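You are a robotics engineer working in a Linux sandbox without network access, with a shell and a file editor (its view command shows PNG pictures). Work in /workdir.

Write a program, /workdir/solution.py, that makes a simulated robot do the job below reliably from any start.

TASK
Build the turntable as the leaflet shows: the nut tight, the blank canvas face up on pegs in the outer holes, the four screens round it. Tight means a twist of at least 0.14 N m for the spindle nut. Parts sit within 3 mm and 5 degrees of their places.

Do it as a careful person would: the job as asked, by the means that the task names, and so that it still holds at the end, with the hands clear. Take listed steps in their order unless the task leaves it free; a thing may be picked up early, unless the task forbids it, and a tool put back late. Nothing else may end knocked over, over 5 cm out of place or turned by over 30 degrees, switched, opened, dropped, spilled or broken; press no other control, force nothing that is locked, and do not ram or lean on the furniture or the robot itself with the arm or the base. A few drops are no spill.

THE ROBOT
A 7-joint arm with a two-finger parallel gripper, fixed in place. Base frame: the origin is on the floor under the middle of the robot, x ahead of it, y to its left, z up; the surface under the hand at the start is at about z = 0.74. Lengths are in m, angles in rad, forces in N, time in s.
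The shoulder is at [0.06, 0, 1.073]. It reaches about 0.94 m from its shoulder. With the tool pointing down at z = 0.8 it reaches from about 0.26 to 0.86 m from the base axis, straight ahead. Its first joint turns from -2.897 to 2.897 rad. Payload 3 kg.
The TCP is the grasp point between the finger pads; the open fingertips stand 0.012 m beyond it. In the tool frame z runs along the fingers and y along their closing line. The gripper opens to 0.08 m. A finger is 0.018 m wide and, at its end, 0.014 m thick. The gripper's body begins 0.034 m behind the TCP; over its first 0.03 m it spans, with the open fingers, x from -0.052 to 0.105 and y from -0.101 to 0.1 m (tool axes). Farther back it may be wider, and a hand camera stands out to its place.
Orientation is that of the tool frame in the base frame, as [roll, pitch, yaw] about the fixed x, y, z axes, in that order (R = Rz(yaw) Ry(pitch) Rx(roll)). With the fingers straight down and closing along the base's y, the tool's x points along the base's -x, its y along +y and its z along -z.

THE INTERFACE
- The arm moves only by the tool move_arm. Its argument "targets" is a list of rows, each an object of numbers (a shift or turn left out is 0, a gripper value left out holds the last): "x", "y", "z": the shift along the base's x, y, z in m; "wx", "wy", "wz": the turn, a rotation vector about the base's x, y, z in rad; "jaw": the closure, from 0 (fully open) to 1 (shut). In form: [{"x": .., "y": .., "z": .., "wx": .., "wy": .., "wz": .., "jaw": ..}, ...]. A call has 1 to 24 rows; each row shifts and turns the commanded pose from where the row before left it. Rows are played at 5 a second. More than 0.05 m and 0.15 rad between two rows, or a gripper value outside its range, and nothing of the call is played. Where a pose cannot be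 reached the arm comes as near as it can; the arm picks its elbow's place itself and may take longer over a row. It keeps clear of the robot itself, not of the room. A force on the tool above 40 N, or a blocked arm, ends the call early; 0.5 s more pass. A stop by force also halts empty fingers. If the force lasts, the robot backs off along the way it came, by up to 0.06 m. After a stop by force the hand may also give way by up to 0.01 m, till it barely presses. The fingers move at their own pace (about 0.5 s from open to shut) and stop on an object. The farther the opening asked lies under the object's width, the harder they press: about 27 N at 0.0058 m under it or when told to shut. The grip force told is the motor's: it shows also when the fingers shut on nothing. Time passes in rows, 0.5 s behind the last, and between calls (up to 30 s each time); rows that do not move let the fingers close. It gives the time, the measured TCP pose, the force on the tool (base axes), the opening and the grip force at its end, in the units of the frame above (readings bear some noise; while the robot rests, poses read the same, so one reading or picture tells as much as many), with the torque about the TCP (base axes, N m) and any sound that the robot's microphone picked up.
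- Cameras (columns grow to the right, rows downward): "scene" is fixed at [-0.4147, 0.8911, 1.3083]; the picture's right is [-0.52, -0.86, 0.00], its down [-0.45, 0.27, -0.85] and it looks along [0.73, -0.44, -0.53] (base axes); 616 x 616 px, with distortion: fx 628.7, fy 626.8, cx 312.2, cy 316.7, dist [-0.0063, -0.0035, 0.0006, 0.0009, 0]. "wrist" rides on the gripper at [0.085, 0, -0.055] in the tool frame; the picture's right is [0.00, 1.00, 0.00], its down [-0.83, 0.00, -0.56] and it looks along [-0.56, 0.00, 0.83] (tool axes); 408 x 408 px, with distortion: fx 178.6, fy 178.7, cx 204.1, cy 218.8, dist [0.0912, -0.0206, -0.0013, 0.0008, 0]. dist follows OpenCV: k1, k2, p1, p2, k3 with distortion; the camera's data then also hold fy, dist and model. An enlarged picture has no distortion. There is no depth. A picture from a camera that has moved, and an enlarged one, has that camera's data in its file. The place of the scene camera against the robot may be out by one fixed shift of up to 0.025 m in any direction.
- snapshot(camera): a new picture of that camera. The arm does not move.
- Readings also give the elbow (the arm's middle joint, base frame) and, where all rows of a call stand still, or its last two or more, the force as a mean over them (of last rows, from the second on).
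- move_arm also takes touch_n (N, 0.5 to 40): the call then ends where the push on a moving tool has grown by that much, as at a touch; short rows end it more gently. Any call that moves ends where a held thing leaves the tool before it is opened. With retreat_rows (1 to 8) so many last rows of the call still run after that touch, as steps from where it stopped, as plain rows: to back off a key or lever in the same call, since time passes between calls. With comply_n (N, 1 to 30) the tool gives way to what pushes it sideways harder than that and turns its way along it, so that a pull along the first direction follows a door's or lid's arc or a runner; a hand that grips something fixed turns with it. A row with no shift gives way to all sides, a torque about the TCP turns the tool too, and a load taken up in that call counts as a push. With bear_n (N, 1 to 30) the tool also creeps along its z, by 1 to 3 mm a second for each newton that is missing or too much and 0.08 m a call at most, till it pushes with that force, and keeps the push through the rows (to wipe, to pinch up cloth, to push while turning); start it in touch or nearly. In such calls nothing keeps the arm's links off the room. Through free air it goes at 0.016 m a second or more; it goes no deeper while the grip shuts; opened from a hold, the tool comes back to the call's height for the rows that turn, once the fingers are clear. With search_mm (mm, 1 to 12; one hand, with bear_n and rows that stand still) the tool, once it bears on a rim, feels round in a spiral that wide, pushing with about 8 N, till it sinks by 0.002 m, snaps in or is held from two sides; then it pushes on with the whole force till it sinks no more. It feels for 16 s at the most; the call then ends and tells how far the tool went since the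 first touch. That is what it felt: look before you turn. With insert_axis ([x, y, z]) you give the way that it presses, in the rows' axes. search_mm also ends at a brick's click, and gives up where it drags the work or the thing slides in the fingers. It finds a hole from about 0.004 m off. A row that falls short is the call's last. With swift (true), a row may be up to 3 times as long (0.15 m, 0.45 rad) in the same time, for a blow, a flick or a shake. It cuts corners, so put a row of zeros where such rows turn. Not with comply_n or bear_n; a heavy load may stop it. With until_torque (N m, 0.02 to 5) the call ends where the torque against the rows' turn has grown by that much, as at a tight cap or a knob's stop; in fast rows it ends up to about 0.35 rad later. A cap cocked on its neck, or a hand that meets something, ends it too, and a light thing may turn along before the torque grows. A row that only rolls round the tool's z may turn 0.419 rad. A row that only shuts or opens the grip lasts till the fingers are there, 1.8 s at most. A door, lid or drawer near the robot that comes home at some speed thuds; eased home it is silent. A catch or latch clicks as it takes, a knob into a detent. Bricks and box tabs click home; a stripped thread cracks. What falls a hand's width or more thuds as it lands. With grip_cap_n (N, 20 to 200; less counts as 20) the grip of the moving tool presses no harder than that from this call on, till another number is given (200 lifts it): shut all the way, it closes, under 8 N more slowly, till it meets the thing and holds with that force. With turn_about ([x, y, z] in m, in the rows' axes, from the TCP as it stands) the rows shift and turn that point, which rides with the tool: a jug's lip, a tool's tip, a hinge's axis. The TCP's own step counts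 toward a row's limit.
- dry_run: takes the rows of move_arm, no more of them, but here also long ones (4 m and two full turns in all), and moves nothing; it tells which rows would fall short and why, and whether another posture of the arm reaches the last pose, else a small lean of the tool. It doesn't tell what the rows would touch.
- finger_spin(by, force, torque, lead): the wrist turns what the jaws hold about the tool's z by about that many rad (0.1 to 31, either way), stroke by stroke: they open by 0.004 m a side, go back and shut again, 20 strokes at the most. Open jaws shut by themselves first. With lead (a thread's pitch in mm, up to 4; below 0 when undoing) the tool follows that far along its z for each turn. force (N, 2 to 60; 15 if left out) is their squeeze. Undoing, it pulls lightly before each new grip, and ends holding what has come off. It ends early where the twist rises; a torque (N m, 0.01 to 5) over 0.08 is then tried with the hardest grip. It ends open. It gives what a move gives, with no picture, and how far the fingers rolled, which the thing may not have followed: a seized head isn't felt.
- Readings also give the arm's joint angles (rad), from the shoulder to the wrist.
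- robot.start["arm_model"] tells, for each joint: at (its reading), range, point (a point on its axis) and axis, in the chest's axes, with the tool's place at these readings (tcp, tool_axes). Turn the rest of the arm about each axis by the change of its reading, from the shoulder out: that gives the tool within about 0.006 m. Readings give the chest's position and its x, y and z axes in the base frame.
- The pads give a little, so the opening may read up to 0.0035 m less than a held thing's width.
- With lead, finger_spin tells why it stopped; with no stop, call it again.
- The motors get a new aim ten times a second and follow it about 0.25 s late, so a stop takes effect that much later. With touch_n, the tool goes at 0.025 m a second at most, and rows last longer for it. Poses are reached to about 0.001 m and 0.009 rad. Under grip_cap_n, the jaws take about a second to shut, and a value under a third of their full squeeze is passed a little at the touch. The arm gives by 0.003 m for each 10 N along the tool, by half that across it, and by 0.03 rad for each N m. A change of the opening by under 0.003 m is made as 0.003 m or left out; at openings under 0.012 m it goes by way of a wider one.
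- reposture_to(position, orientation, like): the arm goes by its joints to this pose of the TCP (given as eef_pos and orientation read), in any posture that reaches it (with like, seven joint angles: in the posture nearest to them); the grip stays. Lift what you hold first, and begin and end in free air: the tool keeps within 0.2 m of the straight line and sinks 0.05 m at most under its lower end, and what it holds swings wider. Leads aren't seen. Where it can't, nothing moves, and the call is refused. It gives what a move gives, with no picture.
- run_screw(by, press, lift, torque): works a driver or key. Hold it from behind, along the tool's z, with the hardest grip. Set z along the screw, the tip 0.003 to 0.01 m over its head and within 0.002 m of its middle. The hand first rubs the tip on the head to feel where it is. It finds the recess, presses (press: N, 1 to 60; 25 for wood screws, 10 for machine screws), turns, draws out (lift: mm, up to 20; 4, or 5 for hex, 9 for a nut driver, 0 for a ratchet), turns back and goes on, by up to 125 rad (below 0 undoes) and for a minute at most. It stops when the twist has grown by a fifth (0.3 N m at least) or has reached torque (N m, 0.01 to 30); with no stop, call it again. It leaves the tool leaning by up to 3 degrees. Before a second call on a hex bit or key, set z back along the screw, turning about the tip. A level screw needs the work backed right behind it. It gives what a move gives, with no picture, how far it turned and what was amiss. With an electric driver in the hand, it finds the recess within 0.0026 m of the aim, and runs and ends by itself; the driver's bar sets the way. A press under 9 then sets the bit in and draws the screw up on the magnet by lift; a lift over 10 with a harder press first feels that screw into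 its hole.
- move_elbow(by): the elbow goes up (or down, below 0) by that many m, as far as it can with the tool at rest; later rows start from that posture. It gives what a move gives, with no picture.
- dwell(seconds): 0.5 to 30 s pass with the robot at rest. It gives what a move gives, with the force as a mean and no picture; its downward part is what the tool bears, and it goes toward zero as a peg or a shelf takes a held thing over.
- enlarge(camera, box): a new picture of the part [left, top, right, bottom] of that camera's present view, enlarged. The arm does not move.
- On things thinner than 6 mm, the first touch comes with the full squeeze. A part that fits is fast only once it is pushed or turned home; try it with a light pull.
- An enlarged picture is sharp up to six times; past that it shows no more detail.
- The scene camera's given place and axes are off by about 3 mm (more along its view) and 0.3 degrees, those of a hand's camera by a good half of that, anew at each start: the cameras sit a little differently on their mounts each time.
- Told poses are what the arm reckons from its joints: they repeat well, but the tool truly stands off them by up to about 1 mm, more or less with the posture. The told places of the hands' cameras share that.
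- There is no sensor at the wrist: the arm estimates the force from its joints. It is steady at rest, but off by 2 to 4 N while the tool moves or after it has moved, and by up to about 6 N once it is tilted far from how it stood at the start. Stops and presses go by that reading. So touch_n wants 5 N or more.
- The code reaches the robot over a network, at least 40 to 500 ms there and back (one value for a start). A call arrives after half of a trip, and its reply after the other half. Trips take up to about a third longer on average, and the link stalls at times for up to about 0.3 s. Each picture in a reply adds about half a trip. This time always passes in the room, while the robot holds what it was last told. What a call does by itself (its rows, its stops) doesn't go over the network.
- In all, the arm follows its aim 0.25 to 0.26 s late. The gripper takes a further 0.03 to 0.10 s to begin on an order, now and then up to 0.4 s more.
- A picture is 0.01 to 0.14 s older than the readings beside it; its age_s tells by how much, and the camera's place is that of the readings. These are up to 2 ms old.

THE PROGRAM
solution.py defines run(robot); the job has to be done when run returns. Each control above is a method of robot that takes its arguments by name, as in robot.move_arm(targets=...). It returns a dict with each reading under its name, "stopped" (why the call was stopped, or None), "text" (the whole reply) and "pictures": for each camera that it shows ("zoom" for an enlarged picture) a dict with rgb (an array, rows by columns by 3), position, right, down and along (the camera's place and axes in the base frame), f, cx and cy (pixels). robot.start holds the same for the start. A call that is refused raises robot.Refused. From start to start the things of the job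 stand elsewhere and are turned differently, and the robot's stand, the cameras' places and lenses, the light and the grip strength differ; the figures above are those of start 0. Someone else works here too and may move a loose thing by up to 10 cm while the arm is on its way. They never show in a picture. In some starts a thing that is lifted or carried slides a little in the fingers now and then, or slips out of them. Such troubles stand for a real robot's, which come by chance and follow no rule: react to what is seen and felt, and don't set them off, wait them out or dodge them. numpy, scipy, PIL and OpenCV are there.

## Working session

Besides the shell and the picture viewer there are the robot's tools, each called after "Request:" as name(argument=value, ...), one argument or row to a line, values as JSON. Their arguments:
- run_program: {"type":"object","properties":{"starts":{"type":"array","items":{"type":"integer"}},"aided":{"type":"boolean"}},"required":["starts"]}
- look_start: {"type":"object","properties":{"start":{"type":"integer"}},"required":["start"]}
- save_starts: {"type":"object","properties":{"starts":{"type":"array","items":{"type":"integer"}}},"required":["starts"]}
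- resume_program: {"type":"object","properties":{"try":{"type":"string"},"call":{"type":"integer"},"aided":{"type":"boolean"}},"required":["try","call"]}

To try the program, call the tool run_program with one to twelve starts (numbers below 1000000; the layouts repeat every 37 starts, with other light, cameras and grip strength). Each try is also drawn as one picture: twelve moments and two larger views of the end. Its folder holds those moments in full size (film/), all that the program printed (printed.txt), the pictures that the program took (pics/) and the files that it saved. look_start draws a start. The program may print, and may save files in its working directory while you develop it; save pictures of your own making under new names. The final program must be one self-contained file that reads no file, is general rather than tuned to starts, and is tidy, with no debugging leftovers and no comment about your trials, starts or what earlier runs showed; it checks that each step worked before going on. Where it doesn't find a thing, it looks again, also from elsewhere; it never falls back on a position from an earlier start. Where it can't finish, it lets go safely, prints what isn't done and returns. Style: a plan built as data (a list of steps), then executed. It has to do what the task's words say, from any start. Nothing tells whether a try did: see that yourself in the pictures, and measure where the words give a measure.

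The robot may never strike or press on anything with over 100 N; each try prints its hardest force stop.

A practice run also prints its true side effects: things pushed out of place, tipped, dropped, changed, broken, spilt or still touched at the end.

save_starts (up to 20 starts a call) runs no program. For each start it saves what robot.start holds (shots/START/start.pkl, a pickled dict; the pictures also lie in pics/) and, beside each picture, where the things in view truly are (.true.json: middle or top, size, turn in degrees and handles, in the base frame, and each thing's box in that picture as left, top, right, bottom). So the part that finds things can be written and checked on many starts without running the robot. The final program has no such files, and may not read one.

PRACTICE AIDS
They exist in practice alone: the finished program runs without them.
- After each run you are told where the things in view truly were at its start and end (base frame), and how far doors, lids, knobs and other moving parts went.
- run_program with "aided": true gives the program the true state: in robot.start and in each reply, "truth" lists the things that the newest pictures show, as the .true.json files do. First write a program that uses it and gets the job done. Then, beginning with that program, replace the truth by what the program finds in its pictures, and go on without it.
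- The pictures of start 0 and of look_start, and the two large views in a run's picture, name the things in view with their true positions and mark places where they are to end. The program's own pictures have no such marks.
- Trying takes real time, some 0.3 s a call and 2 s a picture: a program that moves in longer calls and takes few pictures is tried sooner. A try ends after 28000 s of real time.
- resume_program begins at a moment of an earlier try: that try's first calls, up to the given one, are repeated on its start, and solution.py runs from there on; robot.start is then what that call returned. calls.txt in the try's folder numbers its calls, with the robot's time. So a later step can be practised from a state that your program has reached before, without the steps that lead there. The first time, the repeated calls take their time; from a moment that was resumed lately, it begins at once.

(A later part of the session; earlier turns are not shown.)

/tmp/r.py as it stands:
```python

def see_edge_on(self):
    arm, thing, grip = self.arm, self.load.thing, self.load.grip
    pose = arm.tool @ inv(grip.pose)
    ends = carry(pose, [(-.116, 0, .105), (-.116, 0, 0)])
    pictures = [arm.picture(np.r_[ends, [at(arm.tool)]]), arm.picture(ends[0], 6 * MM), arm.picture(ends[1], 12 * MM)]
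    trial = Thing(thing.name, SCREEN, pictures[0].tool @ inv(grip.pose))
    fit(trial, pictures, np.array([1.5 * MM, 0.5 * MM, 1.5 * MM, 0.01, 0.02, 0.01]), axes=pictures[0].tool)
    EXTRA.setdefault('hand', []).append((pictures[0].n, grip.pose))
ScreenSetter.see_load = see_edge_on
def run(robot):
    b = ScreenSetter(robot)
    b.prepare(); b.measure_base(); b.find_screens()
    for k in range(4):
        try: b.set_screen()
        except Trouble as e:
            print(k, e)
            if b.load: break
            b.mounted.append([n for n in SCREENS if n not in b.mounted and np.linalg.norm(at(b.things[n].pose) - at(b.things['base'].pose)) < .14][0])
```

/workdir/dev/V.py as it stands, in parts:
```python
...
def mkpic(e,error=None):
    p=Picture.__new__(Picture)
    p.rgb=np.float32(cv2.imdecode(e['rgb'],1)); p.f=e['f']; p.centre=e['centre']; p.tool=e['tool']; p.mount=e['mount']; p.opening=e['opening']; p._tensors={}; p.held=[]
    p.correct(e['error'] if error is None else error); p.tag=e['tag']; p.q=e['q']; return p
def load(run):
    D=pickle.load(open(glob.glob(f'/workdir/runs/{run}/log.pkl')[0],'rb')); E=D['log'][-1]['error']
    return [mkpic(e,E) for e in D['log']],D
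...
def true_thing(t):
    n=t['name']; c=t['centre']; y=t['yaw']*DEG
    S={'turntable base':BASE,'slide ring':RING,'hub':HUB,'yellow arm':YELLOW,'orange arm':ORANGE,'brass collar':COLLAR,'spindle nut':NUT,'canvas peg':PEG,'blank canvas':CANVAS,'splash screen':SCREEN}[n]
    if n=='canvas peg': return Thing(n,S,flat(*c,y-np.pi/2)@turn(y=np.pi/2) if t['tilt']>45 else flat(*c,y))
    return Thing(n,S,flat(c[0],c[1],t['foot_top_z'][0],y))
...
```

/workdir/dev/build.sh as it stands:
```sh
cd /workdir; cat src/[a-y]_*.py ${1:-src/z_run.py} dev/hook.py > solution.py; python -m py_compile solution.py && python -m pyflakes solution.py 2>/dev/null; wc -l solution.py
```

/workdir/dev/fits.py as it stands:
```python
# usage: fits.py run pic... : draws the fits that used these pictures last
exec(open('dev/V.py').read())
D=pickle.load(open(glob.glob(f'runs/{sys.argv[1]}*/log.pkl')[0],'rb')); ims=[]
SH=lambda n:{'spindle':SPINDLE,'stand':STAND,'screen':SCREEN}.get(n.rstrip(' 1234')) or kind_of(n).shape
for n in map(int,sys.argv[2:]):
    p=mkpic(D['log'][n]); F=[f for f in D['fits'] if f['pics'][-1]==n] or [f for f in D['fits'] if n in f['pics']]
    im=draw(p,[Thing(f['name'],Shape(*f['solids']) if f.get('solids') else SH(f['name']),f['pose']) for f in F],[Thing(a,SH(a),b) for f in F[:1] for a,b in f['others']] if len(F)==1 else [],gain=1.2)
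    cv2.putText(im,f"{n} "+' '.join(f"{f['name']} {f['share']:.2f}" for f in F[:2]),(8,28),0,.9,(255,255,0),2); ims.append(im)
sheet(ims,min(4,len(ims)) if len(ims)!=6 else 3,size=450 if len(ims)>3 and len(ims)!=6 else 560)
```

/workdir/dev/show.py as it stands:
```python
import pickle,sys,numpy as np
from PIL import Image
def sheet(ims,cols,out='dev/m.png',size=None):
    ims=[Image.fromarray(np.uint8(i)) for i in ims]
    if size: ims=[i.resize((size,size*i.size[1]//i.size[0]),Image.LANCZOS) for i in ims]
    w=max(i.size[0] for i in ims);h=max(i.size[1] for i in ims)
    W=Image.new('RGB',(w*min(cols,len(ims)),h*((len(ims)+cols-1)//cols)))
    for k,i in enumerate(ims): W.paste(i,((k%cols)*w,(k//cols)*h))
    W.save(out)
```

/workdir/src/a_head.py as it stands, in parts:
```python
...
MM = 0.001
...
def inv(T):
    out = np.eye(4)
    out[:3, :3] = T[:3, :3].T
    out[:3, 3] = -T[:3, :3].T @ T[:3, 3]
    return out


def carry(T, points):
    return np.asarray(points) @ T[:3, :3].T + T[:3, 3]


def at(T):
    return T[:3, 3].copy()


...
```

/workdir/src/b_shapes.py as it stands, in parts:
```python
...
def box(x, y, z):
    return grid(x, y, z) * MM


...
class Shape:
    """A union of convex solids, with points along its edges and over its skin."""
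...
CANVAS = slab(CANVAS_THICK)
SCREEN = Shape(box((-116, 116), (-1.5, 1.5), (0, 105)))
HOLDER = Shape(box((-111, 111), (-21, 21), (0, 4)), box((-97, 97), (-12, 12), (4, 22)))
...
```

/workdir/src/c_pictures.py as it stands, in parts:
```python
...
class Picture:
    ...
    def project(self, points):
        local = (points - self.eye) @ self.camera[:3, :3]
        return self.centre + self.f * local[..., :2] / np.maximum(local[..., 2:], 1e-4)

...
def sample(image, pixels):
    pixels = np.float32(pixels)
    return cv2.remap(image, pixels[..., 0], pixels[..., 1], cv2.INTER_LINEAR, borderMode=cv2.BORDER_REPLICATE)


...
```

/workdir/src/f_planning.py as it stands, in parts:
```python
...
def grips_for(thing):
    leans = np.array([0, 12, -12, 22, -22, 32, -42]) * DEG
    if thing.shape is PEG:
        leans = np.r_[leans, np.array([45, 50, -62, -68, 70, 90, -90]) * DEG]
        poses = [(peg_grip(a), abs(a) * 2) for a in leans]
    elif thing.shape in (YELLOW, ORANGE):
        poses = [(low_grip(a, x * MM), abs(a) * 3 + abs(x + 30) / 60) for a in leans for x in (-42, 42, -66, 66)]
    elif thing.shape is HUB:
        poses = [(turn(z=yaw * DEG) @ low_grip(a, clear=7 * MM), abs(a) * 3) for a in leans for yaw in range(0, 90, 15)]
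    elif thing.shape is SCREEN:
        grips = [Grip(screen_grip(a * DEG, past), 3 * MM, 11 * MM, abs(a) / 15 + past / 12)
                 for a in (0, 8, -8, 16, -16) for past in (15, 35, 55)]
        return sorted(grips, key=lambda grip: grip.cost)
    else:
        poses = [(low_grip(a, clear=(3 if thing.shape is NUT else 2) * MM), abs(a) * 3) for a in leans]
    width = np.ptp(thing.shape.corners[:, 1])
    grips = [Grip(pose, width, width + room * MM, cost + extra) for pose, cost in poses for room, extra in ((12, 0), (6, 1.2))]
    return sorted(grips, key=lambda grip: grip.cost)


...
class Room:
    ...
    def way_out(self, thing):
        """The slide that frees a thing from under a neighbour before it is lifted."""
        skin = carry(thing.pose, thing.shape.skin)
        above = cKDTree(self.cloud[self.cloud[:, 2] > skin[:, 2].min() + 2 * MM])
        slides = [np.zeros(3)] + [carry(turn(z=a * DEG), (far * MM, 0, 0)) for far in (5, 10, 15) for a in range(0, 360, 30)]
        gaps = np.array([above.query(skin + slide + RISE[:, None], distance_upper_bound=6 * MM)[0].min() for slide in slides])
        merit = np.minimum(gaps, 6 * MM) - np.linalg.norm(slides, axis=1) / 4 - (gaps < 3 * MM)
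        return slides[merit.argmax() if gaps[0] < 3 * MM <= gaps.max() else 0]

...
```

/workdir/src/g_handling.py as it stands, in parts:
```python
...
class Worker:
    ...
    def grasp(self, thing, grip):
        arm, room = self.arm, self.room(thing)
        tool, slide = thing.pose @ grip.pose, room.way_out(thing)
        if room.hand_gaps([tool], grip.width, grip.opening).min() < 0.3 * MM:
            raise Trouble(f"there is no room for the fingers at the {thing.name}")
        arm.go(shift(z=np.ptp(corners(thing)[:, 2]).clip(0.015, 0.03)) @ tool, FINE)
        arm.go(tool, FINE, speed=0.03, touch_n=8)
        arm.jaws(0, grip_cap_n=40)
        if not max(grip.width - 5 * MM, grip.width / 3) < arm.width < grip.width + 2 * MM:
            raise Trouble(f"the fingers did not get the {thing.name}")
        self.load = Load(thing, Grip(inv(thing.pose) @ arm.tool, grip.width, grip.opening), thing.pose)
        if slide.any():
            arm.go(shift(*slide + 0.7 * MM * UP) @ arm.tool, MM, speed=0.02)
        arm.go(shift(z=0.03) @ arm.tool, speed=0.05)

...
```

View /workdir/dev/m.png

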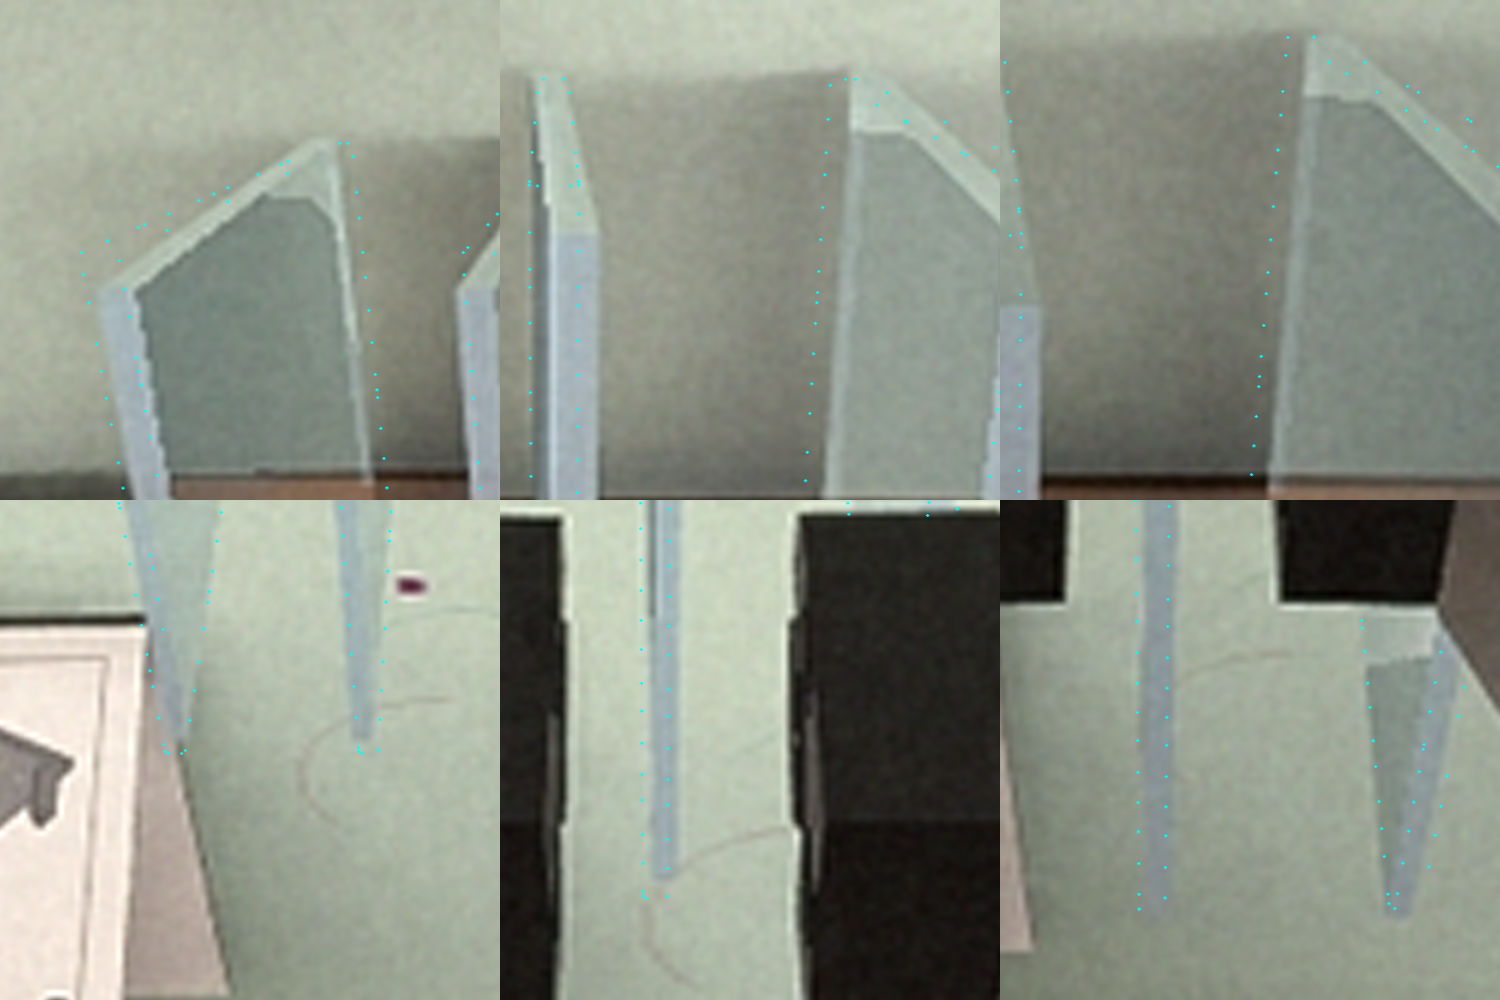

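```bash
cd /workdir && python - <<'E'
exec(open('dev/V.py').read())
ims=[]
# rectify pictures onto the plane of a pane seen from the side
for run,n,k in (('021_start20',9,3),('021_start20',11,3),('021_start20',11,2),('023_start20',34,2),('021_start20',7,0),('021_start20',7,3)):
    D=pickle.load(open(f'runs/{run}/log.pkl','rb')); p=mkpic(D['log'][n]); T=[true_thing(t) for t in D['log'][n]['truth'] if 'screen' in t['name']]
    T.sort(key=lambda t:np.linalg.norm(carry(inv(p.tool),at(t.pose))[1]-(-1)))
    t=T[k]; xs=np.arange(-130,130,.33); zs=np.arange(115,-10,-.33)
    P=np.stack(np.broadcast_arrays(xs[None,:],0,zs[:,None]),-1)*MM
    im=np.uint8(sample(p.rgb,p.project(carry(t.pose,P)))).copy()
    for x in (-116,116): im[::8,int((x+130)/.33)]=(255,0,0)
    for z in (0,105): im[int((115-z)/.33),::8]=(255,0,0)
    ims.append(im)
im=np.vstack([np.hstack(ims[i:i+2]) for i in (0,2,4)]); cv2.imwrite('dev/m.png',im[...,::-1])
E
```

```text
(no output)
```

View /workdir/dev/m.png

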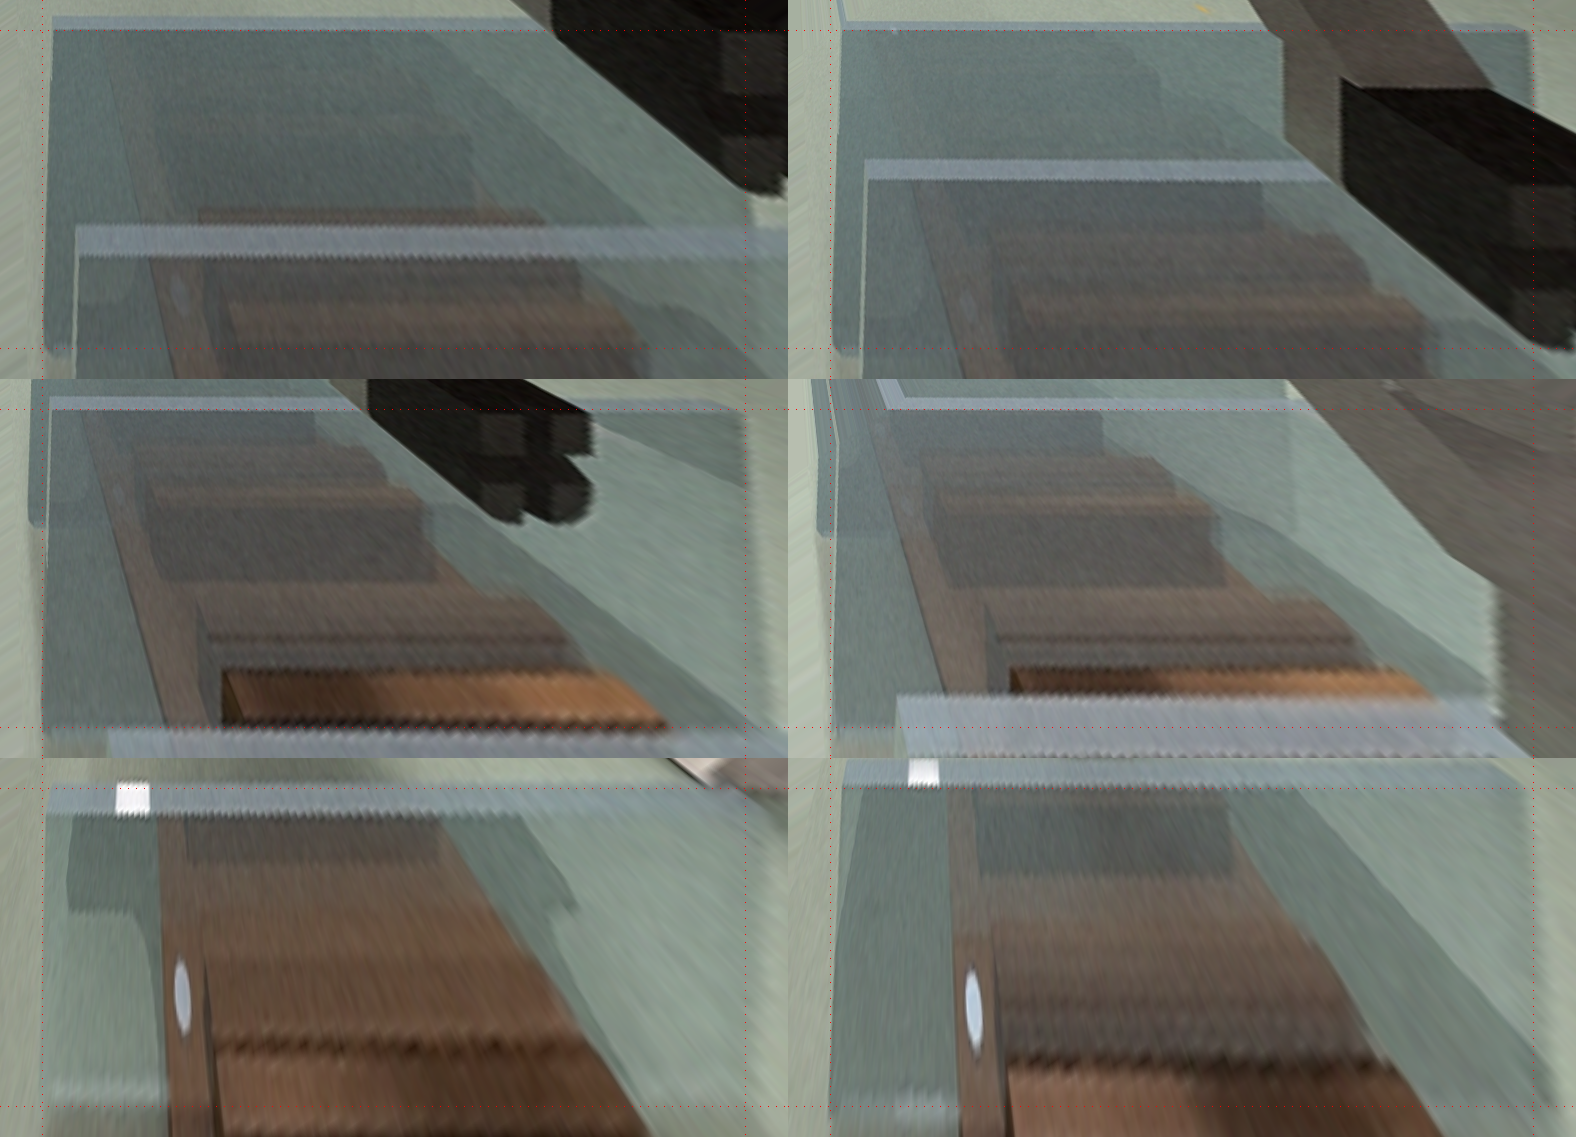

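```bash
cd /workdir && cat > dev/sub.py <<'E'
def sub(f,a,b,n=1):
    f='/workdir/src/'+f if '/' not in f else f
    s=open(f).read(); assert s.count(a)==n,(f,a,s.count(a)); open(f,'w').write(s.replace(a,b))
E
PYTHONPATH=dev python - <<'E'
from sub import sub
sub('b_shapes.py','SCREEN = Shape(box((-116, 116), (-1.5, 1.5), (0, 105)))','SCREEN = Shape(np.r_[box((-116, 116), (-1.5, 1.5), (0,)), box((-112.7, 112.7), (-1.5, 1.5), (105,))])')
sub('f_planning.py','''        skin = carry(thing.pose, thing.shape.skin)
        above''','''        if thing.shape is SCREEN:
            return np.zeros(3)
        skin = carry(thing.pose, thing.shape.skin)
        above''')
sub('g_handling.py','@ arm.tool, MM, speed=0.02)','@ arm.tool, MM, speed=0.02, touch_n=10)')
sub('/tmp/r.py','(-.116, 0, .105)','(-.1127, 0, .105)')
E
sh dev/build.sh /tmp/r.py
```

```text
1633 solution.py
```

Request:
run_program(
  starts=[20],
  aided=true,
)

```text
start 20: the program ran to its end; ended at 275 s after 234 calls; force stops 0; side effects: none; picture: runs/024_start20/film.png
truly, at the start (base frame, m): turntable base middle [0.273, 0.405, 0.776], turned -45.0 degrees; slide ring middle [0.41, 0.265, 0.746], turned -64.0 degrees; hub middle [0.672, 0.39, 0.756], turned 34.0 degrees; yellow arm middle [0.456, 0.154, 0.747], turned 52.0 degrees; orange arm middle [0.65, 0.067, 0.747], turned -129.0 degrees; brass collar middle [0.509, 0.116, 0.744], turned -138.0 degrees; canvas peg middle [0.345, 0.147, 0.763], turned -21.0 degrees; canvas peg middle [0.586, 0.447, 0.763], turned -16.0 degrees; canvas peg middle [0.495, -0.003, 0.763], turned -29.0 degrees; canvas peg middle [0.71, 0.226, 0.763], turned -43.0 degrees; blank canvas middle [0.108, 0.596, 0.798], turned -45.0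 degrees; splash screen middle [-0.043, 0.747, 0.799], turned 45.0 degrees; splash screen middle [-0.02, 0.725, 0.799], turned 45.0 degrees; splash screen middle [0.004, 0.701, 0.799], turned 45.0 degrees; splash screen middle [0.025, 0.68, 0.799], turned 45.0 degrees; spindle nut middle [0.528, 0.042, 0.748], turned -176.0 degrees
truly, at the end (base frame, m): turntable base middle [0.273, 0.405, 0.776], turned -45.0 degrees; slide ring middle [0.41, 0.265, 0.746], turned -64.0 degrees; hub middle [0.672, 0.39, 0.756], turned 34.0 degrees; yellow arm middle [0.456, 0.154, 0.747], turned 52.0 degrees; orange arm middle [0.65, 0.067, 0.747], turned -129.0 degrees; brass collar middle [0.509, 0.116, 0.744], turned -138.0 degrees; canvas peg middle [0.345, 0.147, 0.763], turned -21.0 degrees; canvas peg middle [0.586, 0.447, 0.763], turned -16.0 degrees; canvas peg middle [0.495, -0.003, 0.763], turned -29.0 degrees; canvas peg middle [0.71, 0.226, 0.763], turned -43.0 degrees; blank canvas middle [0.108, 0.596, 0.798], turned -45.0 degrees; splash screen middle [0.202, 0.301, 0.833], turned 135.0 degrees; splash screen middle [0.361, 0.317, 0.807], turned 45.0 degrees; splash screen middle [0.362, 0.491, 0.807], turned 135.0 degrees; splash screen middle [0.187, 0.494, 0.807], turned 45.0 degrees; spindle nut middle [0.528, 0.042, 0.748], turned -176.0 degrees
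3 the hand was stopped in row 3: the held thing left the tool; the commanded pose is now the measured one
```

```bash
cd /workdir && tail -n +3 runs/024_start20/trace.txt | cut -c1-190
```

```text
  54.0 c52 find_screens rack p32 sh 0.59 d [-0.6  0.   0.4] [-0.   0.   0.1] at [-0.0098  0.714   0.7462] | true-est [-10.2  11.    0.3] tilt 1
  57.7 c55 take screen 1 p33 sh 0.82 d [ 0.3 -1.3  0. ] [-0.9  0.   0.1] at [0.0251 0.6792 0.7462] | true-est [0.5 0.2 0.3] tilt 1
  59.7 c57 take screen 1 p34 sh 0.75 d [-0.2 -0.2  0. ] [-0.1  0.   0. ] at [0.0252 0.6789 0.7463] | true-est [0.5 0.4 0.3] tilt 1
  74.0 c67 take screen 1 lean 0 cost 2.9 w 0.0029 F 41.5
  79.2 c73 see_edge_on screen 1 p37 sh 0.89 d [  17.1 -245.   -98.6] [-1.1 -0.2  0.3] at [0.1859 0.4933 0.8452] | true-est [ 0.3 -0.2 -1.7] tilt 0
  79.2 c75 aim base p39 sh 0.72 d [ 0.  -0.2  0.2] [0. 0. 0.] at [0.2734 0.4048 0.74  ] | true-est [-0.4  0.2  3.5] tilt 0
  82.6 c79 see_edge_on screen 1 p42 sh 0.90 d [  17.6 -245.3  -68.2] [-0.9  0.2  0.3] at [0.1856 0.4926 0.8149] | true-est [ 0.4  0.2 -1.4] tilt 0
  82.6 c81 aim base p44 sh 0.75 d [-0.1 -0.1  0.5] [ 0.  0. -0.] at [0.2734 0.4047 0.7405] | true-est [-0.4  0.3  3. ] tilt 0
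  92.2 c85     move_arm {'stopped': 'stopped in row 15: the force on the tool changed by as much '} tcp [0.1538 0.4606 0.8493] F [-1.0, -0.6, 2.2] w 0.0029
  92.2 c85 lower left -0.3
  98.1 c90 confirm screen 1 p45 sh 0.77 d [-0.1  0.5  0.9] [ 0.5  0.  -0. ] at [0.1856 0.4932 0.7554] | true-est [ 1.1  1.1 -0.9] tilt 0
 102.3 c93 take screen 2 p46 sh 0.63 d [ 0.8  0.3 -0. ] [ 0.5 -0.   0. ] at [0.0019 0.7034 0.7462] | true-est [ 1.8 -2.1  0.3] tilt 1
 104.5 c95 take screen 2 p47 sh 0.83 d [-0.5 -2.4  0.1] [ 0.3 -0.   0.1] at [0.0032 0.7013 0.7462] | true-est [0.3 0.2 0.3] tilt 1
 116.1 c103 take screen 2 lean 0 cost 3.1 w 0.0029 F 41.4
 126.5 c111 see_edge_on screen 2 p50 sh 0.91 d [ 402.9 -103.1  -98.9] [  0.5   1.  -90.1] at [0.3621 0.4913 0.8451] | true-est [-0.   0.6 -0.6] tilt 0
 126.5 c113 aim base p52 sh 0.76 d [-0.7  0.4  0.2] [-0.  -0.   0.1] at [0.2726 0.4045 0.7408] | true-est [0.4 0.5 2.7] tilt 0
 131.1 c118 see_edge_on screen 2 p55 sh 0.92 d [ 402.5 -106.1  -67.2] [  0.7   1.  -89.7] at [0.3619 0.4905 0.8149] | true-est [-0.5  1.3 -0.4] tilt 0
 131.1 c120 aim base p57 sh 0.72 d [-0.1 -0.1  0. ] [-0. -0. -0.] at [0.2727 0.4044 0.7408] | true-est [0.3 0.6 2.7] tilt 0
 142.8 c126     move_arm {'stopped': 'stopped in row 15: the force on the tool changed by as much '} tcp [0.3945 0.4582 0.849 ] F [-0.6, 1.4, 2.9] w 0.0029
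 142.8 c126 lower left -0.4
 148.9 c131 confirm screen 2 p58 sh 0.70 d [-0.2 -0.8  1.1] [-0.9 -0.7  0.3] at [0.3615 0.4923 0.7559] | true-est [ 0.6 -0.3 -1.3] tilt 0
 155.8 c135 take screen 3 p59 sh 0.83 d [ 0.1 -0.9  0. ] [-0.5 -0.   0. ] at [-0.0203  0.7248  0.7462] | true-est [ 0.7 -0.1  0.3] tilt 1
 157.8 c137 take screen 3 p60 sh 0.80 d [ 0.1 -0.   0. ] [-0.1 -0.  -0. ] at [-0.0202  0.7248  0.7462] | true-est [ 0.6 -0.2  0.3] tilt 1
 172.9 c148 take screen 3 lean 0 cost 3.3 w 0.0029 F 40.8
 181.2 c155 see_edge_on screen 3 p63 sh 0.71 d [  16.2 -556.2  -99.7] [-1.2 -1.   0. ] at [0.3624 0.3197 0.8412] | true-est [-2.1 -2.6  3.3] tilt 0
 181.2 c157 aim base p65 sh 0.71 d [0.7 0.  0.2] [-0.  0.  0.] at [0.2731 0.405  0.741 ] | true-est [-0.1  0.   2.5] tilt 0
 184.5 c161 see_edge_on screen 3 p68 sh 0.63 d [  20.4 -557.7  -66.8] [-0.8  0.5  0.2] at [0.3604 0.3166 0.8127] | true-est [ 0.2 -0.8  1.8] tilt 0
 184.5 c163 aim base p70 sh 0.70 d [0.  0.1 0.4] [-0.  0. -0.] at [0.2731 0.405  0.7413] | true-est [-0.1 -0.   2.2] tilt 0
 196.1 c169 lower left -1.1
 202.0 c174 confirm screen 3 p71 sh 0.73 d [-0.2 -0.3  0.7] [-0.5 -0.1  0.1] at [0.3607 0.3165 0.756 ] | true-est [ 0.7  0.2 -1.5] tilt 0
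 208.8 c178 take screen 4 p72 sh 0.78 d [ 0.6  0.4 -0. ] [-0.  0.  0.] at [-0.0435  0.7487  0.7462] | true-est [ 0.5 -1.7  0.3] tilt 1
 211.6 c180 take screen 4 p73 sh 0.78 d [-0.6 -1.2  0.1] [-0.6  0.   0. ] at [-0.043   0.7474  0.7463] | true-est [ 0.5 -0.8  0.2] tilt 1
 219.6 c185 take screen 4 lean 0 cost 0.5 w 0.002 F 40.6
 231.5 c194 see_edge_on screen 4 p76 sh 0.58 d [ 464.4  140.9 -104. ] [  0.4  -2.  -90.2] at [0.1838 0.318  0.8486] | true-est [  3.5  -1.2 -24.1] tilt 1
 231.5 c196 aim base p78 sh 0.70 d [-0.3 -0.2  0.3] [-0.  0.  0.] at [0.273  0.4047 0.7416] | true-est [-0.   0.3  1.9] tilt 0
 234.9 c200 see_edge_on screen 4 p81 sh 0.66 d [468.7 141.5 -72.4] [ -1.8  -0.2 -90.3] at [0.1867 0.3145 0.8158] | true-est [  1.2   0.8 -20.3] tilt 0
 234.9 c202 aim base p83 sh 0.68 d [-0.   0.1  0. ] [-0.  0.  0.] at [0.2729 0.4047 0.7417] | true-est [0.1 0.3 1.8] tilt 0
 243.3 c206     move_arm {'stopped': 'stopped in row 11: the force on the tool changed by as much '} tcp [0.2178 0.2851 0.8695] F [-0.4, -1.2, 1.1] w 0.002
 243.3 c206 lower left 18.7
 244.7 c207     move_arm {'stopped': 'stopped in row 3: the force on the tool changed by as much a'} tcp [0.2178 0.2848 0.8695] F [-1.5, 0.1, 3.6] w 0.002
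 244.7 c207 lower left 18.8
 252.2 c215 see_edge_on screen 4 p86 sh 0.78 d [ 467.   142.9 -101.1] [ -1.   -0.4 -90.3] at [0.1851 0.3154 0.8466] | true-est [  0.9   1.4 -21.1] tilt 1
 252.2 c217 aim base p88 sh 0.72 d [ 0.1 -0.2  0.1] [-0.  0.  0.] at [0.2731 0.4046 0.7418] | true-est [-0.1  0.4  1.7] tilt 0
 256.8 c222 see_edge_on screen 4 p91 sh 0.53 d [468.9 141.8 -67.3] [ -1.7  -0.3 -90.3] at [0.1864 0.3145 0.8135] | true-est [  1.5   0.4 -18. ] tilt 1
 256.8 c224 aim base p93 sh 0.68 d [-0.1  0.1 -0.2] [-0.  0.  0.] at [0.273  0.4047 0.7415] | true-est [0.  0.3 2. ] tilt 0
 266.5 c229     move_arm {'stopped': 'stopped in row 10: the force on the tool changed by as much '} tcp [0.2179 0.2847 0.8695] F [0.1, 0.3, 2.8] w 0.002
 266.5 c229 lower left 18.7
 267.9 c230     move_arm {'stopped': 'stopped in row 3: the force on the tool changed by as much a'} tcp [0.218  0.2853 0.8694] F [0.1, 1.5, 1.4] w 0.002
 267.9 c230 lower left 18.7
 274.4 c234     move_arm {'stopped': 'stopped in row 3: the held thing left the tool; the commande'} tcp [0.2177 0.2848 0.951 ] F [0.0, -0.3, 2.5] w 0.0
 274.4 c234 !! travel the hand was stopped in row 3: the held thing left the tool; the commanded pose is now the measured one
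 274.4 c234 cpu 20.123253216
```

View /workdir/runs/024_start20/film.png

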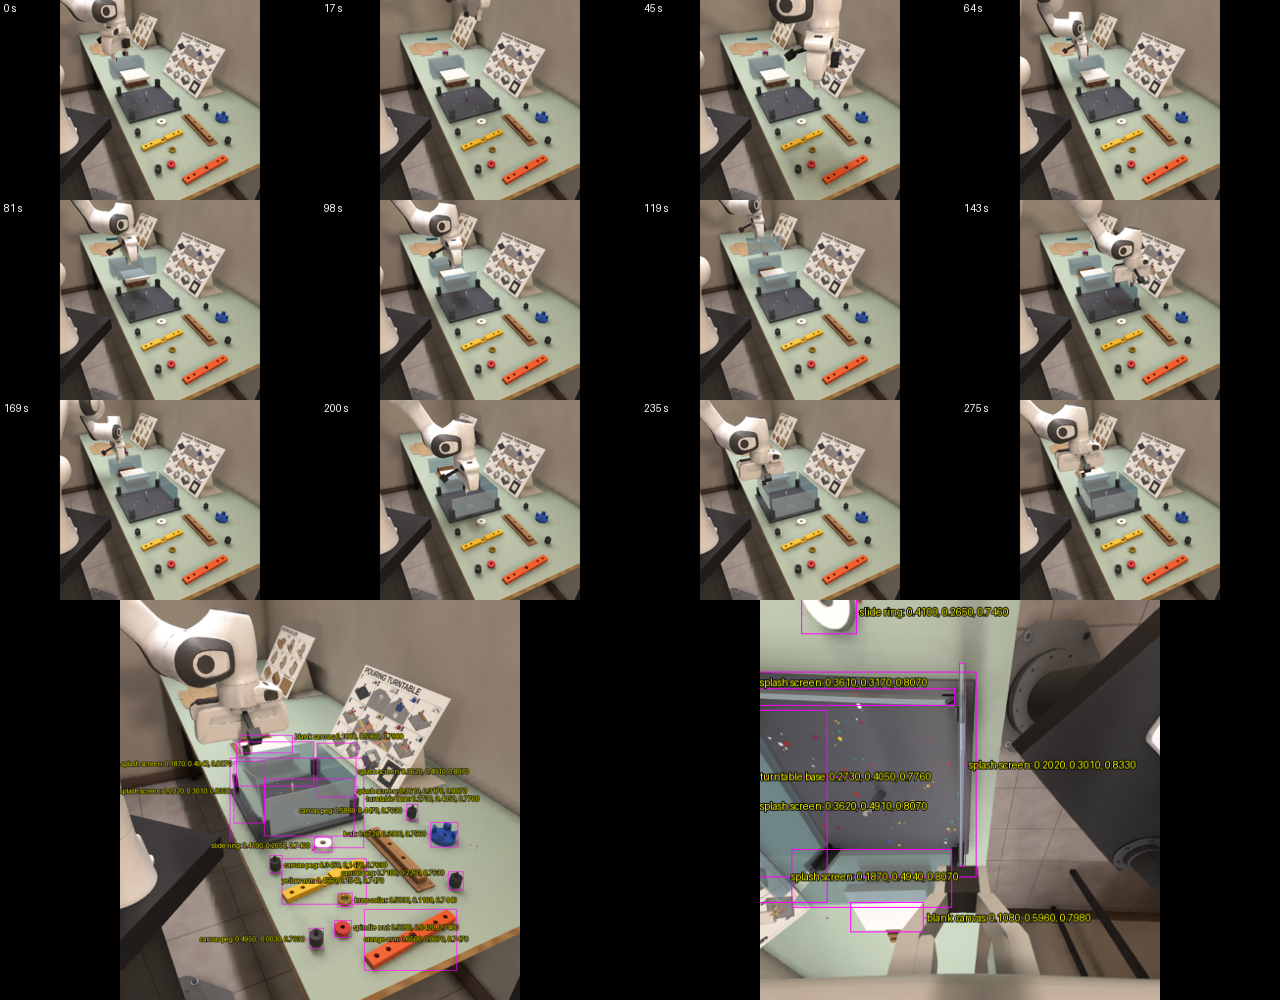

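```bash
cd /workdir && ls runs; grep -h "see_load\|left the tool" runs/01[3-9]*/trace.txt | cut -c1-150 | awk 'NR%1==0' | python -c "
import sys,re
for l in sys.stdin:
    m=re.search(r' d \[([^\]]*)\] \[([^\]]*)\]',l)
    if not m or max(abs(float(x)) for x in m.group(1).split())>1.5 or max(abs(float(x)) for x in m.group(2).split())>2: print(l.rstrip())
"; grep -c see_load runs/01[3-9]*/trace.txt; python dev/fits.py 024_start20 35 36 37 61 62 63 74 75 76 38 39 45
```

```text
002_start1
004_start3
005_start3
006_start5
007_start5
008_start20
009_start20
010_start20
011_start20
012_start20
013_start20
014_start0
014_start20
014_start3
014_start5
015_start0
016_start1
016_start18
016_start2
016_start22
016_start25
016_start27
016_start29
016_start3
016_start31
016_start32
016_start4
016_start7
017_start17
017_start20
018_start17
018_start20
019_start20
020_start20
021_start20
022_start15
022_start20
023_start20
024_start20
  73.2 c68 see_load slide ring p35 sh 0.70 d [ 1.6 -0.3 -1.2] [0.1 0.5 0. ] at [0.3203 0.3897 0.8529] | true-est [-0.4  0.3 -0.9] tilt 0
 268.3 c222 see_load nut p75 sh 0.39 d [-1.3  0.1  0.7] [0.  2.2 0. ] at [0.3222 0.3923 0.8523] | true-est [-2.4 -1.5  1.2] tilt 0
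 186.8 c154     reposture_to {'stopped': 'the held thing left the tool; the commanded pose is now the '} tcp [0.5243 0.2336 0.8381] F [-3.3, 7.7, 4.0]
 186.8 c154 !! travel the arm was the held thing left the tool; the commanded pose is now the measured one
 321.0 c268 see_load nut p102 sh 0.34 d [-4.1  0.1  2.5] [-0.2  0.6 -0. ] at [0.2765 0.4071 0.8502] | true-est [-3.6 -3.1  2.3] tilt 0
runs/017_start17/trace.txt:5
runs/017_start20/trace.txt:5
runs/018_start17/trace.txt:20
runs/018_start20/trace.txt:20
runs/019_start20/trace.txt:0
```

View /workdir/dev/m.png

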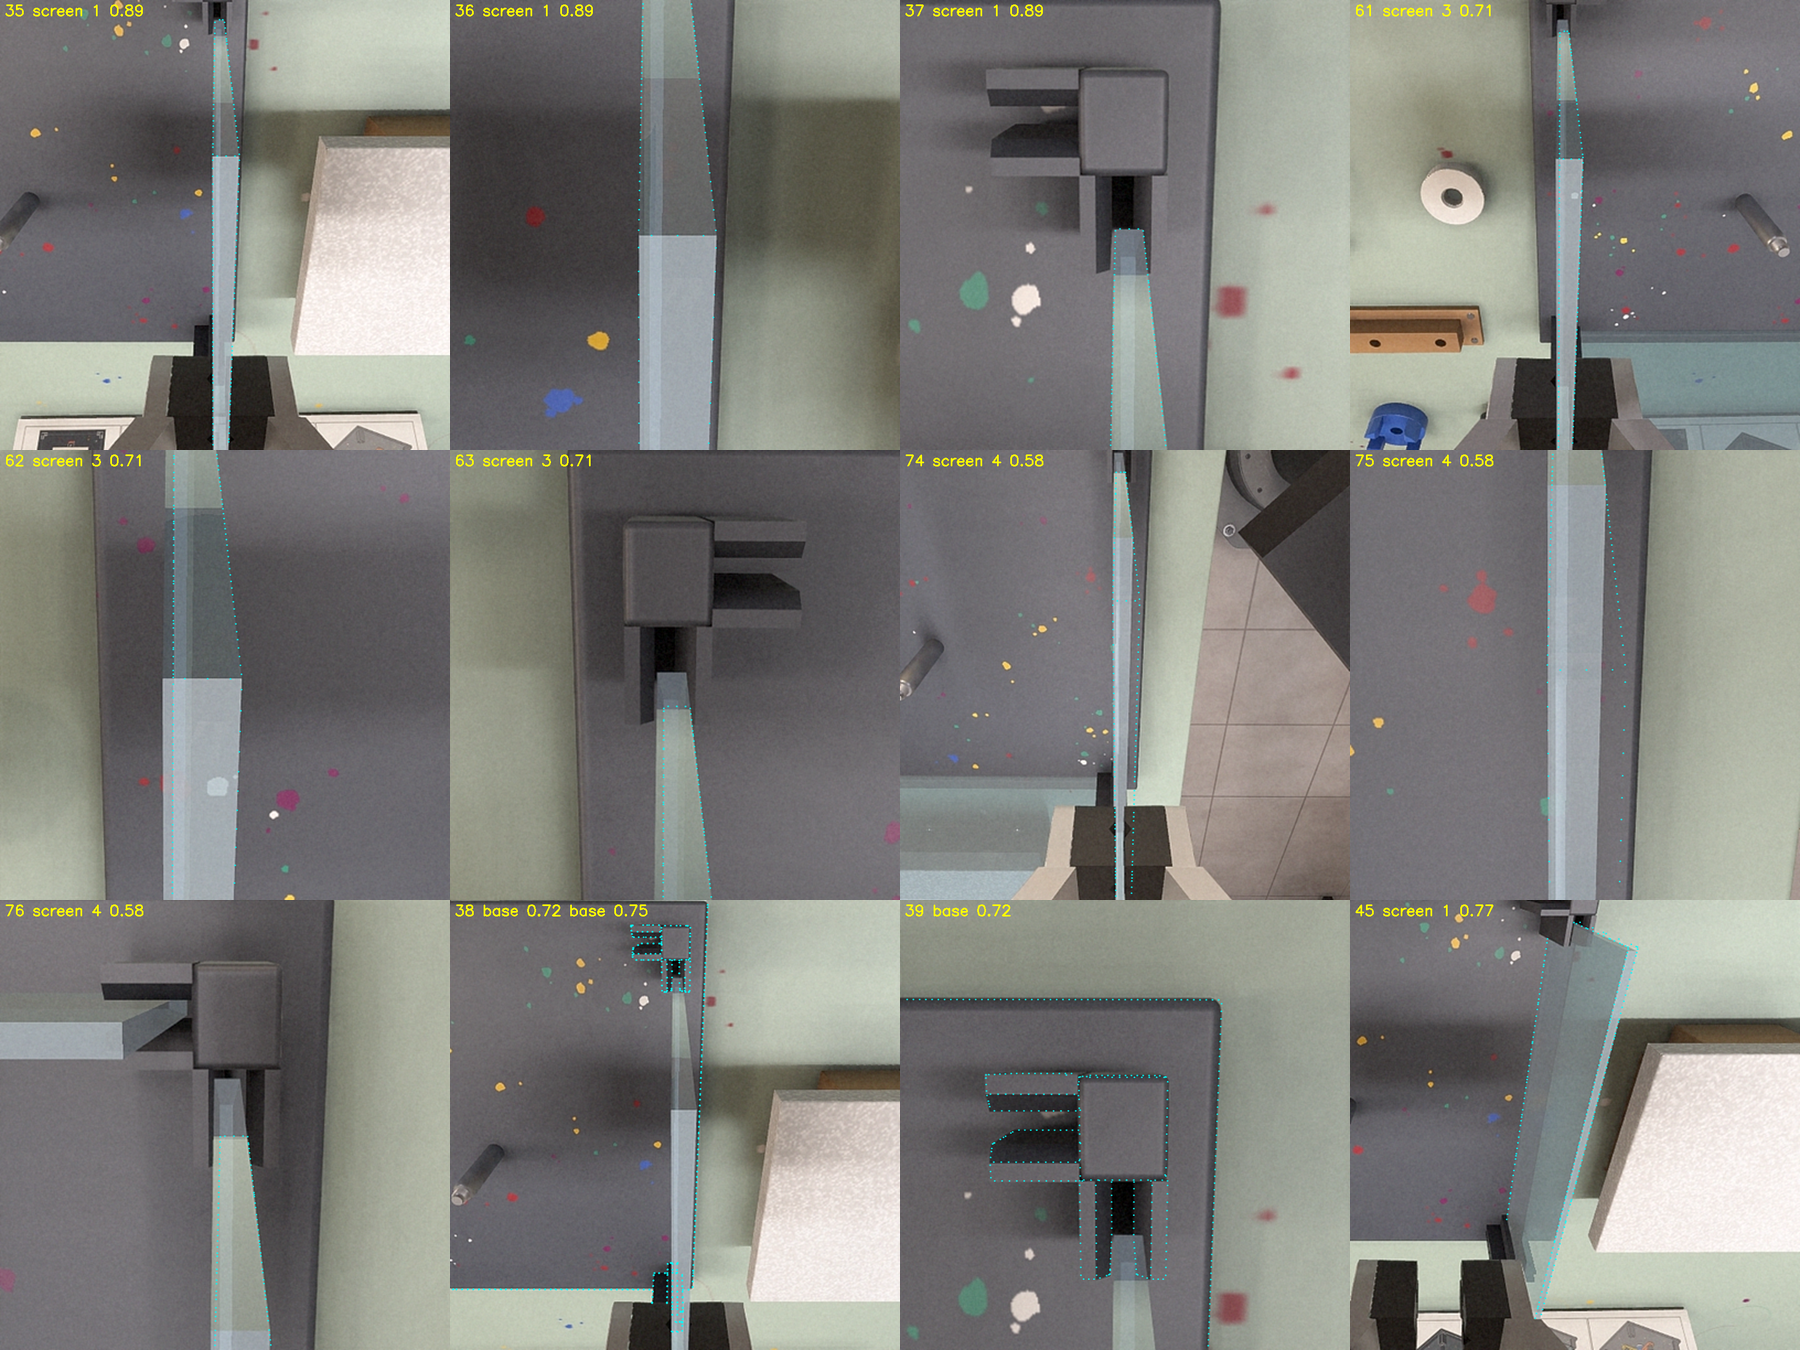

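```bash
cd /workdir && python - <<'E'
exec(open('dev/V.py').read())
D=pickle.load(open('runs/024_start20/log.pkl','rb'))
for n,g in D['hand']: print(n,at(g)*1e3)
E
sed -n '178,195p' runs/024_start20/calls.txt; ls runs/024_start20; grep -n "c15[0-9]" runs/018_start20/trace.txt | cut -c1-200;  sed -n '148,156p' runs/018_start20/calls.txt
```

```text
35 [-46.2066  -0.2573  95.1548]
40 [-46.2066  -0.2573  95.1548]
48 [-46.4214   0.1703  94.7645]
53 [-46.4214   0.1703  94.7645]
61 [-46.3811  -0.8764  94.6491]
66 [-46.3811  -0.8764  94.6491]
74 [-46.5195  -0.3373  95.2316]
79 [-46.5195  -0.3373  95.2316]
84 [-46.5195  -0.3373  95.2316]
89 [-46.5195  -0.3373  95.2316]
178 209.1 s enlarge
179 211.6 s move_arm
180 211.8 s enlarge
181 213.2 s move_arm
182 215.3 s move_arm
183 216.5 s move_arm
184 217.8 s move_arm
185 219.6 s move_arm
186 222.9 s move_arm
187 225.3 s reposture_to
188 227.8 s reposture_to
189 229.2 s move_arm
190 230.3 s move_arm
191 231.5 s move_arm
192 231.8 s enlarge
193 232.1 s enlarge
194 232.5 s enlarge
195 232.9 s enlarge
calls.txt
film
film.png
log.pkl
pics
printed.txt
solution.py
trace.txt
45: 185.0 c153 take orange arm lean 0 cost 0.2 w 0.0235
46: 186.8 c154     reposture_to {'stopped': 'the held thing left the tool; the commanded pose is now the '} tcp [0.5243 0.2336 0.8381] F [-3.3, 7.7, 4.0] w 0.0
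47: 186.8 c154 !! travel the arm was the held thing left the tool; the commanded pose is now the measured one
148 177.5 s enlarge
149 179.2 s move_arm
150 180.7 s move_arm
151 181.9 s move_arm
152 183.2 s move_arm
153 185.0 s move_arm
154 186.8 s reposture_to
155 188.2 s move_arm
156 190.6 s move_arm
```

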